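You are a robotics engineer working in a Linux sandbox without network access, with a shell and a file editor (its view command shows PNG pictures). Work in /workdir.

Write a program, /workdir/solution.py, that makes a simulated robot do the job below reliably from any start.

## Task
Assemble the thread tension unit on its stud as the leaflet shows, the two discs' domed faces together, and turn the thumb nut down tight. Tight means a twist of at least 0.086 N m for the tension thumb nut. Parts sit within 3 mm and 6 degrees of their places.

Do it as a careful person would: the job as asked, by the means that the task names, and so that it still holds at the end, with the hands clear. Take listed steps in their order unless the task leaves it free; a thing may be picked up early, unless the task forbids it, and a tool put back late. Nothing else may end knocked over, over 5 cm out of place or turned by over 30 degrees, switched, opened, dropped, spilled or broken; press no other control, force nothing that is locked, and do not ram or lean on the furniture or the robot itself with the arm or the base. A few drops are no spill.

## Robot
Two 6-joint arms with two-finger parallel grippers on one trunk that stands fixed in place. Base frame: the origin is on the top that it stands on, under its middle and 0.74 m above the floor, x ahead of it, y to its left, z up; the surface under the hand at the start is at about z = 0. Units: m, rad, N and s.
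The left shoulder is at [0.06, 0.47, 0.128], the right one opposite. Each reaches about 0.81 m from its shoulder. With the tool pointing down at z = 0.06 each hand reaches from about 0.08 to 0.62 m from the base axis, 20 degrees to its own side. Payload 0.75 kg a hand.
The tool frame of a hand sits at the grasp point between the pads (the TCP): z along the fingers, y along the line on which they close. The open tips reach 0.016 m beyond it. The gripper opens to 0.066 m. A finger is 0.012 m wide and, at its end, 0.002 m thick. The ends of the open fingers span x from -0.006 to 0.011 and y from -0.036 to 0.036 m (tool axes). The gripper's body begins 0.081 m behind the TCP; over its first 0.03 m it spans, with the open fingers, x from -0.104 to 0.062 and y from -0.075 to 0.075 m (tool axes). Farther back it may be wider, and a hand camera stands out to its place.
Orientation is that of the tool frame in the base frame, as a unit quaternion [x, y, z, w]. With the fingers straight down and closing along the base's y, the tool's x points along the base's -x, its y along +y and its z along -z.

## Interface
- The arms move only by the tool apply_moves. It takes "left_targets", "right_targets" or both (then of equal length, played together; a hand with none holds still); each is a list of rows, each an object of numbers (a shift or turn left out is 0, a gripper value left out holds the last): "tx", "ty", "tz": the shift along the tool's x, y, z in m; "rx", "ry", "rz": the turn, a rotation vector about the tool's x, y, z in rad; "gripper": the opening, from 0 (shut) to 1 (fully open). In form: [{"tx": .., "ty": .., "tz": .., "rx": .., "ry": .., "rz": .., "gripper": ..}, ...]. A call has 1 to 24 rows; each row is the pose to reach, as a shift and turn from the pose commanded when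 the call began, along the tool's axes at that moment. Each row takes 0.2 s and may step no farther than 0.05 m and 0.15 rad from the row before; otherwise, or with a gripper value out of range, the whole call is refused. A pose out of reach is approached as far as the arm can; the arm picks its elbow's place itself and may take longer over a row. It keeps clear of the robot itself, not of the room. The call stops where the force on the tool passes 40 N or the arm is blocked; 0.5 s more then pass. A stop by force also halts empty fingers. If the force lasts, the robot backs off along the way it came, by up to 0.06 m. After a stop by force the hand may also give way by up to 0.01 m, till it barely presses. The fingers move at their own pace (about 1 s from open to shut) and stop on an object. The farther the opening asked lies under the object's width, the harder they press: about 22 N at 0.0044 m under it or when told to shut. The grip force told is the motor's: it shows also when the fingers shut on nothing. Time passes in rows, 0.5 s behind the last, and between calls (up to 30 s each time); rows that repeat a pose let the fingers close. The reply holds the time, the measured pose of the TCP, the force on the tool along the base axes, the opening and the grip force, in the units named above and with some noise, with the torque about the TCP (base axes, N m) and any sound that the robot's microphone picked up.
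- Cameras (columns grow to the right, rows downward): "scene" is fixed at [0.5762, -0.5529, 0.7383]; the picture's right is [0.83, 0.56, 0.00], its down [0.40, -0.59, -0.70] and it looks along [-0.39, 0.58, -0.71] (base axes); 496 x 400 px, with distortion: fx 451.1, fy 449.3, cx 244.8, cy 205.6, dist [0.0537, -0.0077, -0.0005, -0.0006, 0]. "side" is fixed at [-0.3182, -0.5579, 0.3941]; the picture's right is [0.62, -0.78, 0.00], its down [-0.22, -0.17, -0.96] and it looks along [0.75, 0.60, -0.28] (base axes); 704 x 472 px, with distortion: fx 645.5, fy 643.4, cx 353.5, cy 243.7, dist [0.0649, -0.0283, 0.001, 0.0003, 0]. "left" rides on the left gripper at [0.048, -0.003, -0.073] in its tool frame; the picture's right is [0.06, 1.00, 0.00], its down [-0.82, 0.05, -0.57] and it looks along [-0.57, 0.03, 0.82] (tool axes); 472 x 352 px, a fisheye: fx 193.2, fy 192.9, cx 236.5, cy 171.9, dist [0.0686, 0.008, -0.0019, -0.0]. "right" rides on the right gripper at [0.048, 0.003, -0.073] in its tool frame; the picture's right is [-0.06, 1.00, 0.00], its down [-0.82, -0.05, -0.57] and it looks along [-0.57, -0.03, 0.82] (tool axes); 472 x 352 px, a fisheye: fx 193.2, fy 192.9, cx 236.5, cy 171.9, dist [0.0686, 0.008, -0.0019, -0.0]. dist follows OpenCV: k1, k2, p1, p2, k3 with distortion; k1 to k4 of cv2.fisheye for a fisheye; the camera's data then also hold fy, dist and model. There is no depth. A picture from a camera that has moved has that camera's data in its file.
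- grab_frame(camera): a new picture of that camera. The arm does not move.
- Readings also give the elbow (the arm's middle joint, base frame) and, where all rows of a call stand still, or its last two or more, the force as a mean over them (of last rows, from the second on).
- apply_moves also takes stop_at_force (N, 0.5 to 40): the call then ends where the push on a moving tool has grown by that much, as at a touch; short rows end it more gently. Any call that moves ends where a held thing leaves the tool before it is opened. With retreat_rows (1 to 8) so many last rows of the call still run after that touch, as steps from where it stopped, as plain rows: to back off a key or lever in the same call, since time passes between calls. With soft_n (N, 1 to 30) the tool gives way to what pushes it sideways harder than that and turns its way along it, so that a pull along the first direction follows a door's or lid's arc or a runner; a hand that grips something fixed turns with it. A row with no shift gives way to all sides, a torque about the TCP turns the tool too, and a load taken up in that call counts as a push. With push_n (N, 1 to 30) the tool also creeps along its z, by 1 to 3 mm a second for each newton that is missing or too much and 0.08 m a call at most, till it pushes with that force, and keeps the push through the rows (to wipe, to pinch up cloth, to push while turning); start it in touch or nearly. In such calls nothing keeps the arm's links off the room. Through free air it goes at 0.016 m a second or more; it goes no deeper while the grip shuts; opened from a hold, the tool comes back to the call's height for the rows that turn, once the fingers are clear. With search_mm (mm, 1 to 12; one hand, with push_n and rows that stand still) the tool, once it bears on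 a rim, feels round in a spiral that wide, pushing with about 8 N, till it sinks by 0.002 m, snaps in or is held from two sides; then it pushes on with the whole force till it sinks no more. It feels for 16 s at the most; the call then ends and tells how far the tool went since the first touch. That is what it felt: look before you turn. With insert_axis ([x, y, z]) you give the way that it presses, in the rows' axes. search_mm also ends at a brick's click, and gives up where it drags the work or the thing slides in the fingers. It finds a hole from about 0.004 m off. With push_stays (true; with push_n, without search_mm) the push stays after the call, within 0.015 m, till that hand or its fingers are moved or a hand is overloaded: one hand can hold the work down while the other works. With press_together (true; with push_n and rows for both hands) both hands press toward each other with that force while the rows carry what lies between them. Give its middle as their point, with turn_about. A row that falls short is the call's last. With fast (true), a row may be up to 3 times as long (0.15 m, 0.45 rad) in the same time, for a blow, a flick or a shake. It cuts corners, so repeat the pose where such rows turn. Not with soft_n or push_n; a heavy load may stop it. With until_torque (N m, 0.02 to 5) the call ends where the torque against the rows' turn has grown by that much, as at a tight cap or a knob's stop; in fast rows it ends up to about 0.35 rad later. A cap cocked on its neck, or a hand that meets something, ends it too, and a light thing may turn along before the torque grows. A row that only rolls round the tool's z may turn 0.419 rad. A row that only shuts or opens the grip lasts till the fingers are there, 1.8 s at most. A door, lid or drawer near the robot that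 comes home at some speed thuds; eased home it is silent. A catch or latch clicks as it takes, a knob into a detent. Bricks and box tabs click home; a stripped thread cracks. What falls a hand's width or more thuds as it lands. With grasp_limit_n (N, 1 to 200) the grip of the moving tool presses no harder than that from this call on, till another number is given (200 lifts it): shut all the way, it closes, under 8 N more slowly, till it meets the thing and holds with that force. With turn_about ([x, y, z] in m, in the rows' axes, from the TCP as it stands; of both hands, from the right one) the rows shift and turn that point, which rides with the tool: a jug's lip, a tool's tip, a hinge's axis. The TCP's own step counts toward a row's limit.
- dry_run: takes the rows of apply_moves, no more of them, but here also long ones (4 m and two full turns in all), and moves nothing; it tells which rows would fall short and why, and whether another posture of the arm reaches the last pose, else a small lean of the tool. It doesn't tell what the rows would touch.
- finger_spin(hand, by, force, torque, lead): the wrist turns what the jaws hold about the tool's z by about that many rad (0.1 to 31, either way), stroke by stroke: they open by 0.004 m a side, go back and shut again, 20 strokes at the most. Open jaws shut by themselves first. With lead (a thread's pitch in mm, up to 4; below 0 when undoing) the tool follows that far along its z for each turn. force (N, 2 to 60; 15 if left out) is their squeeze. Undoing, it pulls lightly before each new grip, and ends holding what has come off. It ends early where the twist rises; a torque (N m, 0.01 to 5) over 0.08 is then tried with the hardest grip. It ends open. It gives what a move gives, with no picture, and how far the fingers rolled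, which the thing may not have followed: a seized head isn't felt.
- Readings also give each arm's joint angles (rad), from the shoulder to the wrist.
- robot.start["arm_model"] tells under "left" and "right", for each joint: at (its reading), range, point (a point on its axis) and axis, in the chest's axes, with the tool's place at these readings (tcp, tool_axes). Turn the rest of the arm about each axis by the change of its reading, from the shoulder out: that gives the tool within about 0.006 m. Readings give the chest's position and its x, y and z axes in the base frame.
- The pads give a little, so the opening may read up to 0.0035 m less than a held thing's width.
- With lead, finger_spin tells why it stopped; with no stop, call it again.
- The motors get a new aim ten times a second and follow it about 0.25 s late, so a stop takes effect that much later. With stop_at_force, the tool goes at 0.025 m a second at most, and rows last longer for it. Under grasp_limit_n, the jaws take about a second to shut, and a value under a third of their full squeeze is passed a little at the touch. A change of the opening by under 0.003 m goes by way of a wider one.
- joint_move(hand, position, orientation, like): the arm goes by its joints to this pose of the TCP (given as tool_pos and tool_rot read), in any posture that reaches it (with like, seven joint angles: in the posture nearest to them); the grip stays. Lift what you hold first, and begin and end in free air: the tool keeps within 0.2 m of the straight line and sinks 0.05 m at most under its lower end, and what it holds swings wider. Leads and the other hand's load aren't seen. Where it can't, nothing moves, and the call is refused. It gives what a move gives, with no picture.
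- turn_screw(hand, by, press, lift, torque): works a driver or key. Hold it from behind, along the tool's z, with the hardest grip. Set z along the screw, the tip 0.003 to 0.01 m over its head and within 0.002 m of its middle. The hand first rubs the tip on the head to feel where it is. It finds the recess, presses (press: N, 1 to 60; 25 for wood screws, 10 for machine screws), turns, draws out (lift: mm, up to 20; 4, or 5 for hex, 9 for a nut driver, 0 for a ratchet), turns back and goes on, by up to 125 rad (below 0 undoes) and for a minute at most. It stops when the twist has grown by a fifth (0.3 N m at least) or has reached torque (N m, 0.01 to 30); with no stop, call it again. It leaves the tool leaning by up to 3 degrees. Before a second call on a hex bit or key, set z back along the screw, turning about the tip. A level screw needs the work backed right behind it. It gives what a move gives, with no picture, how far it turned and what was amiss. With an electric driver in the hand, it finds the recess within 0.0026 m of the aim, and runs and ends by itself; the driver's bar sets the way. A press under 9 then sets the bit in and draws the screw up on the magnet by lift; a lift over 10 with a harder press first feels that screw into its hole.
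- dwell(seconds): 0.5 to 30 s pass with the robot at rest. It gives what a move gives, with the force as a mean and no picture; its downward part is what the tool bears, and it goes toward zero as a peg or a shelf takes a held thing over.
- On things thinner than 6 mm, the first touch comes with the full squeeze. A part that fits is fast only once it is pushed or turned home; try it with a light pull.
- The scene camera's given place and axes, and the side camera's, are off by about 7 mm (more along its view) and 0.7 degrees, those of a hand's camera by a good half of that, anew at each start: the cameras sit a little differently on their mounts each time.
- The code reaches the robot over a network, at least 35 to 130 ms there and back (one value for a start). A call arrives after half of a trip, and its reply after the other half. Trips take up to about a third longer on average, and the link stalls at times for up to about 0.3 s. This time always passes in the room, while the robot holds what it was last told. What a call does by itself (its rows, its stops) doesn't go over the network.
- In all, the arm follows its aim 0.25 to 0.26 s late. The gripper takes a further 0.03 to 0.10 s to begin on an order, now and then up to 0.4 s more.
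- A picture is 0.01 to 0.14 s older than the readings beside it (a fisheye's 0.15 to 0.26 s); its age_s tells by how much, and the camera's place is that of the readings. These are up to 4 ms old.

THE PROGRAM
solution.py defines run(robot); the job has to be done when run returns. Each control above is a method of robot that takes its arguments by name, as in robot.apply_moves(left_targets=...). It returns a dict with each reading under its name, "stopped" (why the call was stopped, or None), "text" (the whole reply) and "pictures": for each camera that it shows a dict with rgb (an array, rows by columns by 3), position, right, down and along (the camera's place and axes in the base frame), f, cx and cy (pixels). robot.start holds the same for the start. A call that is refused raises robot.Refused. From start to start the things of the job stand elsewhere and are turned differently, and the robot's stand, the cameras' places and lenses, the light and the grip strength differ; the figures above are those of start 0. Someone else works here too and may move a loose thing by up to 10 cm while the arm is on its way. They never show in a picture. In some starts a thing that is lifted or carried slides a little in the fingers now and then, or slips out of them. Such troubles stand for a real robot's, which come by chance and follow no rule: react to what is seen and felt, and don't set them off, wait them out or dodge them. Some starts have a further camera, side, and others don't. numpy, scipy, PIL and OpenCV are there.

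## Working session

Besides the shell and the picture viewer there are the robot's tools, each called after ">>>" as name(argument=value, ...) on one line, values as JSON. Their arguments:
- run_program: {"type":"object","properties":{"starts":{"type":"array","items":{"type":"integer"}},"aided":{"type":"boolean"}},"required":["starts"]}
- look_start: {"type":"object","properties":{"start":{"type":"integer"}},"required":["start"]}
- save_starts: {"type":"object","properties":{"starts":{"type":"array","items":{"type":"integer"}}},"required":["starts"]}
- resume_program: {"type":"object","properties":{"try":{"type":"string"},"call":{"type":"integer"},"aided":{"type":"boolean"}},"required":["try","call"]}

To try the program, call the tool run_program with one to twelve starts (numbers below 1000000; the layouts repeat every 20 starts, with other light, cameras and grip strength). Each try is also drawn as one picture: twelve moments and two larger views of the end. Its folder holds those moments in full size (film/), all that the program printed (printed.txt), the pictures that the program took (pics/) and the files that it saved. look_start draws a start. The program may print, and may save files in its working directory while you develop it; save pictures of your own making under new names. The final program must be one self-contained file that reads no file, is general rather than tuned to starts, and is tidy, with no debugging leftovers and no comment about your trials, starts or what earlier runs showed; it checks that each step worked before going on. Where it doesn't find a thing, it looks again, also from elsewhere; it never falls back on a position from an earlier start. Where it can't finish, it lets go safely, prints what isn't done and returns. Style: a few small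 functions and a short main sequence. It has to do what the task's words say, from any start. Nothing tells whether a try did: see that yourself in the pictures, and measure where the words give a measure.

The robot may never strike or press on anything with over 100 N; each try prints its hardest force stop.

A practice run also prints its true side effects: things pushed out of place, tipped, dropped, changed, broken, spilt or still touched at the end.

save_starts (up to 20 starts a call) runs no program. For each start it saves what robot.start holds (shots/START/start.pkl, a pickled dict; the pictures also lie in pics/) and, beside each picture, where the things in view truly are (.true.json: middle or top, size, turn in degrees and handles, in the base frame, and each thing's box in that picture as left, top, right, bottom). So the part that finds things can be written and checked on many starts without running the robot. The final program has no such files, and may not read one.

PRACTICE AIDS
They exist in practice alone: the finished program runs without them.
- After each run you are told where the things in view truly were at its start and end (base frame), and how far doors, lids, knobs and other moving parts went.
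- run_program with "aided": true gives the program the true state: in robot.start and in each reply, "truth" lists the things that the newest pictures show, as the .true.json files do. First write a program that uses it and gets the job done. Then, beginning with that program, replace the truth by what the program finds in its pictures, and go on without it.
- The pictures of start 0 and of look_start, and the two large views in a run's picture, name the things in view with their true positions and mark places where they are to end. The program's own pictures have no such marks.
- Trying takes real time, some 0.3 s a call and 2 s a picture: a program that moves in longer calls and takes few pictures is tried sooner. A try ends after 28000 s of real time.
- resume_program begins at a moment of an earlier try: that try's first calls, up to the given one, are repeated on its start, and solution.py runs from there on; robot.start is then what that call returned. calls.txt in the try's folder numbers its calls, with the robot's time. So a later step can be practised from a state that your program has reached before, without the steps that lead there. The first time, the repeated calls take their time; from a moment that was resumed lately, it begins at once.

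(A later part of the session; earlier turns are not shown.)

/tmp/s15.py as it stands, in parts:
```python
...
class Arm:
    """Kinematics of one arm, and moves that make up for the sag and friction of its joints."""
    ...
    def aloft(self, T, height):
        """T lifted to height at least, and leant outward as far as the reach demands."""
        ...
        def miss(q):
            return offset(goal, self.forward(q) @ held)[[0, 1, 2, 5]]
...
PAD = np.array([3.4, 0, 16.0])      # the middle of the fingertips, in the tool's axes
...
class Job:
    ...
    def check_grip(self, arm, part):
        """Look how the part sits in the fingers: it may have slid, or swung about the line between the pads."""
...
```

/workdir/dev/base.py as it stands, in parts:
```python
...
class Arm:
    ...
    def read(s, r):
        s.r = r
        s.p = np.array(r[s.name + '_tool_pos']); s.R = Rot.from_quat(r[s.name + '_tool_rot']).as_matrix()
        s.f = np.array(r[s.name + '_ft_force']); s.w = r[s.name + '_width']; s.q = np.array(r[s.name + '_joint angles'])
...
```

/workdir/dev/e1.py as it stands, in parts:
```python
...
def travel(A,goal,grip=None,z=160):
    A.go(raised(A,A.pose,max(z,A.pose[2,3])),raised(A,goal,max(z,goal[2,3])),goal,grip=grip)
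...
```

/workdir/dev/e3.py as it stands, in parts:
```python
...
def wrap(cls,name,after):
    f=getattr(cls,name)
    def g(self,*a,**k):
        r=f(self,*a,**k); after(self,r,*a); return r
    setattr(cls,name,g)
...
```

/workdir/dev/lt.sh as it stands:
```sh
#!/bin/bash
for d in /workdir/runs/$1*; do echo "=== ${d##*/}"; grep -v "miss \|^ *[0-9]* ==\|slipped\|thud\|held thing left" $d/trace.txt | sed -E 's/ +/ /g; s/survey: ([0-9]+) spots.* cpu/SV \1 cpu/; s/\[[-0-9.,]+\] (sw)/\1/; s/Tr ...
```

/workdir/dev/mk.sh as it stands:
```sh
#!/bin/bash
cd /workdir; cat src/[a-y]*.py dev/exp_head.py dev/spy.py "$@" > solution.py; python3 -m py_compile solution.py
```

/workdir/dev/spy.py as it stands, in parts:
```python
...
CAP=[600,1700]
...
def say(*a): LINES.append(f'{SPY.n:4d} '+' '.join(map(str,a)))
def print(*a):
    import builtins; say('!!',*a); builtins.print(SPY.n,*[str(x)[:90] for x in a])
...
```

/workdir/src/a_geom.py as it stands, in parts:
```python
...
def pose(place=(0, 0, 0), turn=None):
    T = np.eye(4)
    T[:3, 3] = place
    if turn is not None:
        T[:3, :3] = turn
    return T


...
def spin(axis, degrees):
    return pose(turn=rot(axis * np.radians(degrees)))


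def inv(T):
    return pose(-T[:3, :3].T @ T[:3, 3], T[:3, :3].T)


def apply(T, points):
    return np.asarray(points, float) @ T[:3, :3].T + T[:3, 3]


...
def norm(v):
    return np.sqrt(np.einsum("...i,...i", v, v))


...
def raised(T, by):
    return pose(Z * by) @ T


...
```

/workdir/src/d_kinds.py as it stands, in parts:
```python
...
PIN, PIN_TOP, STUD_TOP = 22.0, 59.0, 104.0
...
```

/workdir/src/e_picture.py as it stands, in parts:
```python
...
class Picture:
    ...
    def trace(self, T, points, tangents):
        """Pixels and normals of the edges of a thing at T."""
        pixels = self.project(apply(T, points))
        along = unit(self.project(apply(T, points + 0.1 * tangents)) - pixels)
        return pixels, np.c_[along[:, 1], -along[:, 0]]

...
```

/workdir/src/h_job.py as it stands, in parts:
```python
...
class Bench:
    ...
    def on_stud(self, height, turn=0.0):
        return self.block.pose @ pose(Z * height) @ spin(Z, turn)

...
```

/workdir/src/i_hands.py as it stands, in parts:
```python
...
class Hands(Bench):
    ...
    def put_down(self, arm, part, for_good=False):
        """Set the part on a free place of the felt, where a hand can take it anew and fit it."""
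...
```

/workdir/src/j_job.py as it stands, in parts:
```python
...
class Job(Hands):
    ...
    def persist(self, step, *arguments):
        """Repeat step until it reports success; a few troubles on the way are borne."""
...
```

>>> run_program(starts=[438,402,404,407,408,409,412,413,414,416,419,426])

```text
start 438: the program ran to its end; ended at 1975 s after 932 calls; force stops 1, the hardest at 40 N; side effects: none; picture: runs/035_start438/film.png
truly, at the start (base frame, m): tension stud block middle [0.175, -0.2, 0.061], turned -102.0 degrees; spring barrel middle [0.383, 0.08, 0.021], turned -138.0 degrees; check spring middle [0.274, 0.205, 0.025], turned 0.0 degrees; thread guard middle [0.108, 0.178, 0.007], turned 117.0 degrees; tension disc middle [0.355, 0.14, 0.023], turned -90.0 degrees; tension disc middle [0.355, 0.22, 0.023], turned -90.0 degrees; release washer middle [0.265, -0.145, 0.023], turned -90.0 degrees; beehive spring middle [0.179, 0.06, 0.007], turned 66.0 degrees; stop washer middle [0.265, -0.3, 0.023], turned -90.0 degrees; numbered dial middle [0.355, -0.16, 0.018], turned -90.0 degrees; tension thumb nut middle [0.221, -0.043, 0.019], turned 42.0 degrees; tension unit board middle [0.35, -0.01, 0.014], turned -90.0 degrees; blue shorts middle [0.296, -0.545, 0.031]; grey mending basket middle [0.31, -0.544, 0.03], turned -90.0 degrees; tension unit leaflet middle [0.611, 0.006, 0.133], turned -90.0 degrees
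truly, at the end (base frame, m): tension stud block middle [0.171, -0.2, 0.06], turned -99.0 degrees; spring barrel middle [0.174, -0.199, 0.048], turned -178.0 degrees; check spring middle [0.171, -0.209, 0.053], turned -101.0 degrees; thread guard middle [0.169, -0.208, 0.063], turned -100.0 degrees; tension disc middle [0.171, -0.2, 0.062], turned 48.0 degrees; tension disc middle [0.17, -0.2, 0.066], turned 48.0 degrees; release washer middle [0.169, -0.2, 0.069], turned -68.0 degrees; beehive spring middle [0.167, -0.2, 0.078], turned 144.0 degrees; stop washer middle [0.166, -0.2, 0.087], turned -52.0 degrees; numbered dial middle [0.164, -0.2, 0.095], turned -52.0 degrees; tension thumb nut middle [0.162, -0.2, 0.107], turned 22.0 degrees; red t-shirt middle [0.315, 0.525, 0.036]; blue shorts middle [0.296, -0.545, 0.031]; cream mending basket middle [0.31, 0.524, 0.03], turned -90.0 degrees; grey mending basket middle [0.31, -0.544, 0.03], turned -90.0 degrees; folded red t-shirt middle [0.065, 0.7, 0.031], turned -89.0 degrees
Trying again: the right arm was stopped: stopped in row 4 (right hand): the held thing left the tool; the commanded pose is now the measured one.
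Trying again: the beehive spring has slipped out of the fingers.
Trying again: the right arm was stopped: stopped in row 2 (right hand): the force on the tool passed its limit at 40 N (the readings are from after the stop); the commanded pose is now the measured one.
Trying again: the beehive spring has slipped out of the fingers.
The tension unit is assembled and the thumb nut is tight.

start 402: the program ran to its end; ended at 1604 s after 747 calls; force stops 0; side effects: none; picture: runs/035_start402/film.png
truly, at the start (base frame, m): tension stud block middle [0.268, 0.015, 0.064], turned -79.0 degrees; spring barrel middle [0.42, 0.147, 0.021], turned -115.0 degrees; check spring middle [0.274, 0.205, 0.025], turned 0.0 degrees; thread guard middle [0.237, 0.355, 0.019], turned -163.0 degrees; tension disc middle [0.355, 0.14, 0.023], turned -90.0 degrees; tension disc middle [0.355, 0.22, 0.023], turned -90.0 degrees; release washer middle [0.265, -0.145, 0.023], turned -90.0 degrees; beehive spring middle [0.356, -0.118, 0.019], turned -92.0 degrees; stop washer middle [0.265, -0.3, 0.023], turned -90.0 degrees; numbered dial middle [0.355, -0.16, 0.018], turned -90.0 degrees; tension thumb nut middle [0.396, -0.008, 0.019], turned 76.0 degrees; tension unit board middle [0.35, -0.01, 0.014], turned -90.0 degrees; tension unit leaflet middle [0.616, 0.001, 0.133], turned -90.0 degrees; red t-shirt middle [0.315, 0.526, 0.036]; cream mending basket middle [0.31, 0.524, 0.03], turned -90.0 degrees
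truly, at the end (base frame, m): tension stud block middle [0.268, 0.015, 0.064], turned -80.0 degrees; spring barrel middle [0.268, 0.015, 0.052], turned -149.0 degrees; check spring middle [0.27, 0.007, 0.057], turned -81.0 degrees; thread guard middle [0.269, 0.008, 0.067], turned -80.0 degrees; tension disc middle [0.268, 0.016, 0.065], turned -121.0 degrees; tension disc middle [0.268, 0.016, 0.069], turned -121.0 degrees; release washer middle [0.267, 0.015, 0.073], turned -48.0 degrees; beehive spring middle [0.268, 0.015, 0.082], turned -43.0 degrees; stop washer middle [0.268, 0.015, 0.091], turned 132.0 degrees; numbered dial middle [0.267, 0.016, 0.099], turned -42.0 degrees; tension thumb nut middle [0.268, 0.015, 0.112], turned 143.0 degrees; red t-shirt middle [0.315, 0.526, 0.036]; blue shorts middle [0.296, -0.545, 0.031]; cream mending basket middle [0.31, 0.524, 0.03], turned -90.0 degrees; grey mending basket middle [0.31, -0.544, 0.03], turned -90.0 degrees; folded red t-shirt middle [0.065, 0.7, 0.031], turned -89.0 degrees
The tension unit is assembled and the thumb nut is tight.

start 404: the program ran to its end; ended at 1584 s after 774 calls; force stops 1, the hardest at 40 N; side effects: none; picture: runs/035_start404/film.png
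truly, at the start (base frame, m): tension stud block middle [0.379, 0.022, 0.064], turned -80.0 degrees; spring barrel middle [0.298, 0.078, 0.021], turned 125.0 degrees; check spring middle [0.274, 0.205, 0.025], turned 0.0 degrees; thread guard middle [0.096, 0.237, 0.007], turned -143.0 degrees; tension disc middle [0.355, 0.14, 0.023], turned -90.0 degrees; tension disc middle [0.355, 0.22, 0.023], turned -90.0 degrees; release washer middle [0.265, -0.145, 0.023], turned -90.0 degrees; beehive spring middle [0.42, -0.297, 0.019], turned 102.0 degrees; stop washer middle [0.265, -0.3, 0.023], turned -90.0 degrees; numbered dial middle [0.355, -0.16, 0.018], turned -90.0 degrees; tension thumb nut middle [0.225, -0.16, 0.019], turned -110.0 degrees; tension unit board middle [0.35, -0.01, 0.014], turned -90.0 degrees; tension unit leaflet middle [0.613, 0.027, 0.133], turned -92.0 degrees; blue shorts middle [0.296, -0.545, 0.031]; grey mending basket middle [0.31, -0.544, 0.03], turned -90.0 degrees
truly, at the end (base frame, m): tension stud block middle [0.379, 0.022, 0.064], turned -81.0 degrees; spring barrel middle [0.378, 0.023, 0.052], turned 134.0 degrees; check spring middle [0.38, 0.013, 0.057], turned -81.0 degrees; thread guard middle [0.38, 0.015, 0.067], turned -81.0 degrees; tension disc middle [0.379, 0.023, 0.065], turned -113.0 degrees; tension disc middle [0.378, 0.022, 0.069], turned -120.0 degrees; release washer middle [0.378, 0.023, 0.073], turned -49.0 degrees; beehive spring middle [0.378, 0.022, 0.082], turned 11.0 degrees; stop washer middle [0.379, 0.022, 0.091], turned -51.0 degrees; numbered dial middle [0.379, 0.022, 0.099], turned -51.0 degrees; tension thumb nut middle [0.379, 0.022, 0.112], turned -124.0 degrees; red t-shirt middle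 [0.315, 0.525, 0.036]; blue shorts middle [0.296, -0.545, 0.031]; cream mending basket middle [0.31, 0.524, 0.03], turned -90.0 degrees; grey mending basket middle [0.31, -0.544, 0.03], turned -90.0 degrees; folded red t-shirt middle [0.065, 0.7, 0.031], turned -89.0 degrees
Trying again: the beehive spring is not in the fingers.
The tension unit is assembled and the thumb nut is tight.

start 407: the program ran to its end; ended at 1639 s after 780 calls; force stops 0; side effects: none; picture: runs/035_start407/film.png
truly, at the start (base frame, m): tension stud block middle [0.213, -0.067, 0.064], turned -165.0 degrees; spring barrel middle [0.366, 0.094, 0.021], turned -43.0 degrees; check spring middle [0.274, 0.205, 0.025], turned 0.0 degrees; thread guard middle [0.371, 0.042, 0.019], turned -4.0 degrees; tension disc middle [0.355, 0.14, 0.023], turned -90.0 degrees; tension disc middle [0.355, 0.22, 0.023], turned -90.0 degrees; release washer middle [0.265, -0.145, 0.023], turned -90.0 degrees; beehive spring middle [0.287, -0.358, 0.019], turned -21.0 degrees; stop washer middle [0.265, -0.3, 0.023], turned -90.0 degrees; numbered dial middle [0.355, -0.16, 0.018], turned -90.0 degrees; tension thumb nut middle [0.389, -0.262, 0.019], turned -152.0 degrees; tension unit board middle [0.35, -0.01, 0.014], turned -90.0 degrees; tension unit leaflet middle [0.619, -0.02, 0.133], turned -89.0 degrees; blue shorts middle [0.296, -0.545, 0.031]; grey mending basket middle [0.31, -0.544, 0.03], turned -90.0 degrees
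truly, at the end (base frame, m): tension stud block middle [0.217, -0.069, 0.064], turned -172.0 degrees; spring barrel middle [0.217, -0.069, 0.052], turned 4.0 degrees; check spring middle [0.208, -0.07, 0.057], turned -170.0 degrees; thread guard middle [0.21, -0.07, 0.067], turned -172.0 degrees; tension disc middle [0.217, -0.069, 0.065], turned -43.0 degrees; tension disc middle [0.218, -0.069, 0.069], turned -43.0 degrees; release washer middle [0.217, -0.069, 0.073], turned -142.0 degrees; beehive spring middle [0.217, -0.069, 0.082], turned -52.0 degrees; stop washer middle [0.217, -0.069, 0.091], turned -122.0 degrees; numbered dial middle [0.217, -0.069, 0.099], turned -123.0 degrees; tension thumb nut middle [0.217, -0.069, 0.112], turned 155.0 degrees; red t-shirt middle [0.315, 0.525, 0.036]; blue shorts middle [0.296, -0.545, 0.031]; cream mending basket middle [0.31, 0.524, 0.03], turned -90.0 degrees; grey mending basket middle [0.31, -0.544, 0.03], turned -90.0 degrees; folded red t-shirt middle [0.075, 0.704, 0.01], turned -91.0 degrees
Trying again: the right arm was stopped: stopped in row 8 (right hand): the held thing left the tool; the commanded pose is now the measured one.
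Trying again: the thumb nut has slipped out of the fingers.
The tension unit is assembled and the thumb nut is tight.

start 408: the program ran to its end; ended at 1456 s after 679 calls; force stops 0; side effects: none; picture: runs/035_start408/film.png
truly, at the start (base frame, m): tension stud block middle [0.231, 0.036, 0.064], turned 38.0 degrees; spring barrel middle [0.364, 0.091, 0.021], turned -168.0 degrees; check spring middle [0.274, 0.205, 0.025], turned 0.0 degrees; thread guard middle [0.268, 0.314, 0.019], turned -15.0 degrees; tension disc middle [0.355, 0.14, 0.023], turned -90.0 degrees; tension disc middle [0.355, 0.22, 0.023], turned -90.0 degrees; release washer middle [0.265, -0.145, 0.023], turned -90.0 degrees; beehive spring middle [0.335, -0.041, 0.019], turned 123.0 degrees; stop washer middle [0.265, -0.3, 0.023], turned -90.0 degrees; numbered dial middle [0.355, -0.16, 0.018], turned -90.0 degrees; tension thumb nut middle [0.452, -0.03, 0.019], turned -99.0 degrees; tension unit board middle [0.35, -0.01, 0.014], turned -90.0 degrees; tension unit leaflet middle [0.615, 0.03, 0.133], turned -89.0 degrees; red t-shirt middle [0.315, 0.526, 0.036]; blue shorts middle [0.296, -0.545, 0.031]; cream mending basket middle [0.31, 0.524, 0.03], turned -90.0 degrees
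truly, at the end (base frame, m): tension stud block middle [0.229, 0.037, 0.064], turned 36.0 degrees; spring barrel middle [0.229, 0.037, 0.052], turned 97.0 degrees; check spring middle [0.236, 0.043, 0.057], turned 35.0 degrees; thread guard middle [0.235, 0.042, 0.067], turned 36.0 degrees; tension disc middle [0.229, 0.037, 0.065], turned 175.0 degrees; tension disc middle [0.229, 0.037, 0.069], turned 166.0 degrees; release washer middle [0.229, 0.037, 0.073], turned -114.0 degrees; beehive spring middle [0.229, 0.038, 0.082], turned 132.0 degrees; stop washer middle [0.229, 0.036, 0.091], turned -96.0 degrees; numbered dial middle [0.229, 0.037, 0.099], turned -112.0 degrees; tension thumb nut middle [0.229, 0.037, 0.112], turned -73.0 degrees; red t-shirt middle [0.315, 0.526, 0.036]; blue shorts middle [0.296, -0.545, 0.031]; cream mending basket middle [0.31, 0.524, 0.03], turned -90.0 degrees; grey mending basket middle [0.31, -0.544, 0.03], turned -90.0 degrees; folded red t-shirt middle [0.065, 0.7, 0.031], turned -89.0 degrees
Trying again: the right arm was stopped: stopped in row 1 (right hand): the held thing left the tool; the commanded pose is now the measured one.
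Trying again: the beehive spring has slipped out of the fingers.
The tension unit is assembled and the thumb nut is tight.

start 409: the program ran to its end; ended at 1592 s after 757 calls; force stops 0; side effects: none; picture: runs/035_start409/film.png
truly, at the start (base frame, m): tension stud block middle [0.355, 0.02, 0.064], turned -136.0 degrees; spring barrel middle [0.23, 0.072, 0.021], turned -4.0 degrees; check spring middle [0.274, 0.205, 0.025], turned 0.0 degrees; thread guard middle [0.209, 0.195, 0.019], turned 93.0 degrees; tension disc middle [0.355, 0.14, 0.023], turned -90.0 degrees; tension disc middle [0.355, 0.22, 0.023], turned -90.0 degrees; release washer middle [0.265, -0.145, 0.023], turned -90.0 degrees; beehive spring middle [0.393, -0.085, 0.019], turned -118.0 degrees; stop washer middle [0.265, -0.3, 0.023], turned -90.0 degrees; numbered dial middle [0.355, -0.16, 0.018], turned -90.0 degrees; tension thumb nut middle [0.438, -0.177, 0.019], turned -141.0 degrees; tension unit board middle [0.35, -0.01, 0.014], turned -90.0 degrees; tension unit leaflet middle [0.605, -0.01, 0.133], turned -90.0 degrees
truly, at the end (base frame, m): tension stud block middle [0.354, 0.02, 0.064], turned -137.0 degrees; spring barrel middle [0.355, 0.02, 0.052], turned -80.0 degrees; check spring middle [0.348, 0.014, 0.057], turned -140.0 degrees; thread guard middle [0.349, 0.015, 0.067], turned -137.0 degrees; tension disc middle [0.354, 0.02, 0.065], turned -179.0 degrees; tension disc middle [0.354, 0.02, 0.069], turned -179.0 degrees; release washer middle [0.354, 0.02, 0.073], turned -108.0 degrees; beehive spring middle [0.355, 0.02, 0.082], turned -116.0 degrees; stop washer middle [0.354, 0.019, 0.091], turned -88.0 degrees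; numbered dial middle [0.354, 0.02, 0.099], turned -88.0 degrees; tension thumb nut middle [0.354, 0.02, 0.112], turned -151.0 degrees; red t-shirt middle [0.315, 0.526, 0.036]; blue shorts middle [0.296, -0.545, 0.031]; cream mending basket middle [0.31, 0.524, 0.03], turned -90.0 degrees; grey mending basket middle [0.31, -0.544, 0.03], turned -90.0 degrees; folded red t-shirt middle [0.065, 0.7, 0.031], turned -89.0 degrees
The tension unit is assembled and the thumb nut is tight.

start 412: the program ran to its end; ended at 1458 s after 713 calls; force stops 0; side effects: none; picture: runs/035_start412/film.png
truly, at the start (base frame, m): tension stud block middle [0.256, 0.031, 0.064], turned 88.0 degrees; spring barrel middle [0.383, 0.014, 0.021], turned 122.0 degrees; check spring middle [0.274, 0.205, 0.025], turned 0.0 degrees; thread guard middle [0.41, 0.288, 0.019], turned -124.0 degrees; tension disc middle [0.355, 0.14, 0.023], turned -90.0 degrees; tension disc middle [0.355, 0.22, 0.023], turned -90.0 degrees; release washer middle [0.265, -0.145, 0.023], turned -90.0 degrees; beehive spring middle [0.353, -0.24, 0.019], turned 136.0 degrees; stop washer middle [0.265, -0.3, 0.023], turned -90.0 degrees; numbered dial middle [0.355, -0.16, 0.018], turned -90.0 degrees; tension thumb nut middle [0.371, -0.04, 0.019], turned 105.0 degrees; tension unit board middle [0.35, -0.01, 0.014], turned -90.0 degrees; tension unit leaflet middle [0.614, -0.01, 0.133], turned -90.0 degrees; red t-shirt middle [0.315, 0.526, 0.036]; cream mending basket middle [0.31, 0.524, 0.03], turned -90.0 degrees
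truly, at the end (base frame, m): tension stud block middle [0.256, 0.03, 0.064], turned 88.0 degrees; spring barrel middle [0.256, 0.03, 0.052], turned 89.0 degrees; check spring middle [0.256, 0.04, 0.057], turned 89.0 degrees; thread guard middle [0.257, 0.038, 0.067], turned 87.0 degrees; tension disc middle [0.257, 0.03, 0.065], turned -132.0 degrees; tension disc middle [0.257, 0.03, 0.069], turned -132.0 degrees; release washer middle [0.257, 0.031, 0.073], turned -61.0 degrees; beehive spring middle [0.256, 0.03, 0.082], turned 177.0 degrees; stop washer middle [0.256, 0.03, 0.091], turned -52.0 degrees; numbered dial middle [0.256, 0.03, 0.099], turned -51.0 degrees; tension thumb nut middle [0.256, 0.03, 0.112], turned 109.0 degrees; red t-shirt middle [0.315, 0.526, 0.036]; cream mending basket middle [0.31, 0.524, 0.03], turned -90.0 degrees; blue shorts middle [0.296, -0.545, 0.031]; grey mending basket middle [0.31, -0.544, 0.03], turned -90.0 degrees; folded red t-shirt middle [0.065, 0.7, 0.031], turned -89.0 degrees
The tension unit is assembled and the thumb nut is tight.

start 413: the program ran to its end; ended at 1512 s after 716 calls; force stops 0; side effects: none; picture: runs/035_start413/film.png
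truly, at the start (base frame, m): tension stud block middle [0.341, -0.048, 0.064], turned 100.0 degrees; spring barrel middle [0.196, -0.106, 0.021], turned 30.0 degrees; check spring middle [0.274, 0.205, 0.025], turned 0.0 degrees; thread guard middle [0.13, 0.166, 0.007], turned -36.0 degrees; tension disc middle [0.355, 0.14, 0.023], turned -90.0 degrees; tension disc middle [0.355, 0.22, 0.023], turned -90.0 degrees; release washer middle [0.265, -0.145, 0.023], turned -90.0 degrees; beehive spring middle [0.222, -0.212, 0.019], turned 111.0 degrees; stop washer middle [0.265, -0.3, 0.023], turned -90.0 degrees; numbered dial middle [0.355, -0.16, 0.018], turned -90.0 degrees; tension thumb nut middle [0.256, -0.004, 0.019], turned 50.0 degrees; tension unit board middle [0.35, -0.01, 0.014], turned -90.0 degrees; tension unit leaflet middle [0.605, -0.01, 0.133], turned -90.0 degrees; red t-shirt middle [0.315, 0.526, 0.036]; blue shorts middle [0.296, -0.545, 0.031]; cream mending basket middle [0.31, 0.524, 0.03], turned -90.0 degrees
truly, at the end (base frame, m): tension stud block middle [0.341, -0.049, 0.064], turned 99.0 degrees; spring barrel middle [0.341, -0.049, 0.052], turned 50.0 degrees; check spring middle [0.339, -0.04, 0.057], turned 99.0 degrees; thread guard middle [0.339, -0.042, 0.067], turned 99.0 degrees; tension disc middle [0.341, -0.048, 0.065], turned -120.0 degrees; tension disc middle [0.341, -0.048, 0.069], turned -120.0 degrees; release washer middle [0.341, -0.049, 0.073], turned -49.0 degrees; beehive spring middle [0.341, -0.048, 0.082], turned 151.0 degrees; stop washer middle [0.34, -0.049, 0.091], turned -42.0 degrees; numbered dial middle [0.34, -0.049, 0.099], turned -42.0 degrees; tension thumb nut middle [0.341, -0.049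, 0.112], turned 58.0 degrees; red t-shirt middle [0.315, 0.526, 0.036]; blue shorts middle [0.296, -0.545, 0.031]; cream mending basket middle [0.31, 0.524, 0.03], turned -90.0 degrees; grey mending basket middle [0.31, -0.544, 0.03], turned -90.0 degrees; folded red t-shirt middle [0.065, 0.7, 0.031], turned -89.0 degrees
The tension unit is assembled and the thumb nut is tight.

start 414: the program ran to its end; ended at 1545 s after 769 calls; force stops 0; side effects: none; picture: runs/035_start414/film.png
truly, at the start (base frame, m): tension stud block middle [0.397, 0.045, 0.064], turned -61.0 degrees; spring barrel middle [0.38, 0.312, 0.021], turned 176.0 degrees; check spring middle [0.274, 0.205, 0.025], turned 0.0 degrees; thread guard middle [0.24, 0.263, 0.019], turned -22.0 degrees; tension disc middle [0.355, 0.14, 0.023], turned -90.0 degrees; tension disc middle [0.355, 0.22, 0.023], turned -90.0 degrees; release washer middle [0.265, -0.145, 0.023], turned -90.0 degrees; beehive spring middle [0.414, -0.1, 0.019], turned -49.0 degrees; stop washer middle [0.265, -0.3, 0.023], turned -90.0 degrees; numbered dial middle [0.355, -0.16, 0.018], turned -90.0 degrees; tension thumb nut middle [0.335, -0.267, 0.019], turned -38.0 degrees; tension unit board middle [0.35, -0.01, 0.014], turned -90.0 degrees; tension unit leaflet middle [0.605, -0.01, 0.133], turned -90.0 degrees; blue shorts middle [0.296, -0.545, 0.031]; grey mending basket middle [0.31, -0.544, 0.03], turned -90.0 degrees
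truly, at the end (base frame, m): tension stud block middle [0.396, 0.045, 0.064], turned -63.0 degrees; spring barrel middle [0.396, 0.046, 0.052], turned 143.0 degrees; check spring middle [0.4, 0.038, 0.057], turned -63.0 degrees; thread guard middle [0.4, 0.039, 0.067], turned -62.0 degrees; tension disc middle [0.396, 0.046, 0.065], turned -135.0 degrees; tension disc middle [0.396, 0.046, 0.069], turned -103.0 degrees; release washer middle [0.396, 0.045, 0.073], turned -51.0 degrees; beehive spring middle [0.396, 0.045, 0.082], turned -2.0 degrees; stop washer middle [0.396, 0.045, 0.091], turned 147.0 degrees; numbered dial middle [0.395, 0.045, 0.099], turned -43.0 degrees; tension thumb nut middle [0.396, 0.045, 0.112], turned -172.0 degrees; red t-shirt middle [0.315, 0.525, 0.036]; blue shorts middle [0.296, -0.545, 0.031]; cream mending basket middle [0.31, 0.524, 0.03], turned -90.0 degrees; grey mending basket middle [0.31, -0.544, 0.03], turned -90.0 degrees; folded red t-shirt middle [0.065, 0.7, 0.031], turned -89.0 degrees
The tension unit is assembled and the thumb nut is tight.

start 416: the program ran to its end; ended at 1485 s after 688 calls; force stops 0; side effects: none; picture: runs/035_start416/film.png
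truly, at the start (base frame, m): tension stud block middle [0.199, -0.023, 0.064], turned 175.0 degrees; spring barrel middle [0.363, 0.028, 0.021], turned -52.0 degrees; check spring middle [0.274, 0.205, 0.025], turned 0.0 degrees; thread guard middle [0.223, 0.258, 0.019], turned 111.0 degrees; tension disc middle [0.355, 0.14, 0.023], turned -90.0 degrees; tension disc middle [0.355, 0.22, 0.023], turned -90.0 degrees; release washer middle [0.265, -0.145, 0.023], turned -90.0 degrees; beehive spring middle [0.206, 0.078, 0.019], turned -113.0 degrees; stop washer middle [0.265, -0.3, 0.023], turned -90.0 degrees; numbered dial middle [0.355, -0.16, 0.018], turned -90.0 degrees; tension thumb nut middle [0.454, 0.08, 0.019], turned 39.0 degrees; tension unit board middle [0.35, -0.01, 0.014], turned -90.0 degrees; tension unit leaflet middle [0.608, -0.021, 0.133], turned -89.0 degrees
truly, at the end (base frame, m): tension stud block middle [0.199, -0.023, 0.064], turned 174.0 degrees; spring barrel middle [0.199, -0.023, 0.052], turned 2.0 degrees; check spring middle [0.19, -0.023, 0.057], turned 176.0 degrees; thread guard middle [0.191, -0.022, 0.067], turned 173.0 degrees; tension disc middle [0.199, -0.023, 0.065], turned -57.0 degrees; tension disc middle [0.199, -0.023, 0.069], turned -57.0 degrees; release washer middle [0.199, -0.024, 0.073], turned -153.0 degrees; beehive spring middle [0.199, -0.023, 0.082], turned -88.0 degrees; stop washer middle [0.199, -0.023, 0.091], turned -137.0 degrees; numbered dial middle [0.199, -0.023, 0.099], turned -137.0 degrees; tension thumb nut middle [0.199, -0.023, 0.112], turned 39.0 degrees; red t-shirt middle [0.315, 0.525, 0.036]; blue shorts middle [0.296, -0.545, 0.031]; cream mending basket middle [0.31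, 0.524, 0.03], turned -90.0 degrees; grey mending basket middle [0.31, -0.544, 0.03], turned -90.0 degrees; folded red t-shirt middle [0.065, 0.7, 0.031], turned -89.0 degrees
The tension unit is assembled and the thumb nut is tight.

start 419: the program ran to its end; ended at 1684 s after 800 calls; force stops 0; side effects: none; picture: runs/035_start419/film.png
truly, at the start (base frame, m): tension stud block middle [0.246, 0.059, 0.064], turned 130.0 degrees; spring barrel middle [0.449, -0.081, 0.021], turned 16.0 degrees; check spring middle [0.274, 0.205, 0.025], turned 0.0 degrees; thread guard middle [0.255, 0.16, 0.019], turned -162.0 degrees; tension disc middle [0.355, 0.14, 0.023], turned -90.0 degrees; tension disc middle [0.355, 0.22, 0.023], turned -90.0 degrees; release washer middle [0.265, -0.145, 0.023], turned -90.0 degrees; beehive spring middle [0.348, -0.108, 0.019], turned 156.0 degrees; stop washer middle [0.265, -0.3, 0.023], turned -90.0 degrees; numbered dial middle [0.355, -0.16, 0.018], turned -90.0 degrees; tension thumb nut middle [0.306, -0.324, 0.019], turned -177.0 degrees; tension unit board middle [0.35, -0.01, 0.014], turned -90.0 degrees; tension unit leaflet middle [0.612, -0.027, 0.133], turned -91.0 degrees; blue shorts middle [0.296, -0.545, 0.031]
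truly, at the end (base frame, m): tension stud block middle [0.246, 0.058, 0.064], turned 130.0 degrees; spring barrel middle [0.245, 0.059, 0.052], turned -75.0 degrees; check spring middle [0.24, 0.066, 0.057], turned 130.0 degrees; thread guard middle [0.241, 0.064, 0.067], turned 129.0 degrees; tension disc middle [0.245, 0.058, 0.065], turned -100.0 degrees; tension disc middle [0.245, 0.058, 0.069], turned -101.0 degrees; release washer middle [0.245, 0.058, 0.073], turned -19.0 degrees; beehive spring middle [0.245, 0.059, 0.082], turned -126.0 degrees; numbered dial middle [0.246, 0.058, 0.099], turned -42.0 degrees; tension thumb nut middle [0.246, 0.058, 0.112], turned -132.0 degrees; red t-shirt middle [0.315, 0.525, 0.036]; blue shorts middle [0.296, -0.545, 0.031]; cream mending basket middle [0.31, 0.524, 0.03], turned -90.0 degrees; grey mending basket middle [0.31, -0.544, 0.03], turned -90.0 degrees; folded blue shorts middle [0.07, -0.722, 0.023], turned -90.0 degrees; folded blue shorts middle [0.056, -0.731, 0.007], turned -91.0 degrees
Trying again: the right arm was stopped: stopped in row 4 (right hand): the held thing left the tool; the commanded pose is now the measured one.
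Trying again: the beehive spring has slipped out of the fingers.
The tension unit is assembled and the thumb nut is tight.

start 426: the program ran to its end; ended at 1683 s after 844 calls; force stops 0; side effects: none; picture: runs/035_start426/film.png
truly, at the start (base frame, m): tension stud block middle [0.424, -0.005, 0.064], turned -92.0 degrees; spring barrel middle [0.169, -0.157, 0.01], turned -160.0 degrees; check spring middle [0.274, 0.205, 0.025], turned 0.0 degrees; thread guard middle [0.154, 0.086, 0.007], turned 32.0 degrees; tension disc middle [0.355, 0.14, 0.023], turned -90.0 degrees; tension disc middle [0.355, 0.22, 0.023], turned -90.0 degrees; release washer middle [0.265, -0.145, 0.023], turned -90.0 degrees; beehive spring middle [0.266, 0.072, 0.019], turned -137.0 degrees; stop washer middle [0.265, -0.3, 0.023], turned -90.0 degrees; numbered dial middle [0.355, -0.16, 0.018], turned -90.0 degrees; tension thumb nut middle [0.248, -0.058, 0.019], turned -171.0 degrees; tension unit board middle [0.35, -0.01, 0.014], turned -90.0 degrees; tension unit leaflet middle [0.617, 0.013, 0.133], turned -88.0 degrees; blue shorts middle [0.296, -0.545, 0.031]
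truly, at the end (base frame, m): tension stud block middle [0.405, 0.036, 0.064], turned -99.0 degrees; spring barrel middle [0.405, 0.036, 0.052], turned 160.0 degrees; check spring middle [0.404, 0.027, 0.057], turned -98.0 degrees; thread guard middle [0.405, 0.028, 0.067], turned -101.0 degrees; tension disc middle [0.406, 0.036, 0.065], turned -128.0 degrees; tension disc middle [0.406, 0.036, 0.069], turned -140.0 degrees; release washer middle [0.406, 0.035, 0.073], turned -68.0 degrees; beehive spring middle [0.405, 0.036, 0.082], turned -178.0 degrees; stop washer middle [0.405, 0.035, 0.091], turned 86.0 degrees; numbered dial middle [0.405, 0.036, 0.099], turned -104.0 degrees; tension thumb nut middle [0.405, 0.036, 0.112], turned -154.0 degrees; red t-shirt middle [0.315, 0.526, 0.036]; blue shorts middle [0.296, -0.545, 0.031]; cream mending basket middle [0.31, 0.524, 0.03], turned -90.0 degrees; grey mending basket middle [0.31, -0.544, 0.03], turned -90.0 degrees; folded blue shorts middle [0.07, -0.722, 0.023], turned -90.0 degrees
The tension unit is assembled and the thumb nut is tight.
```

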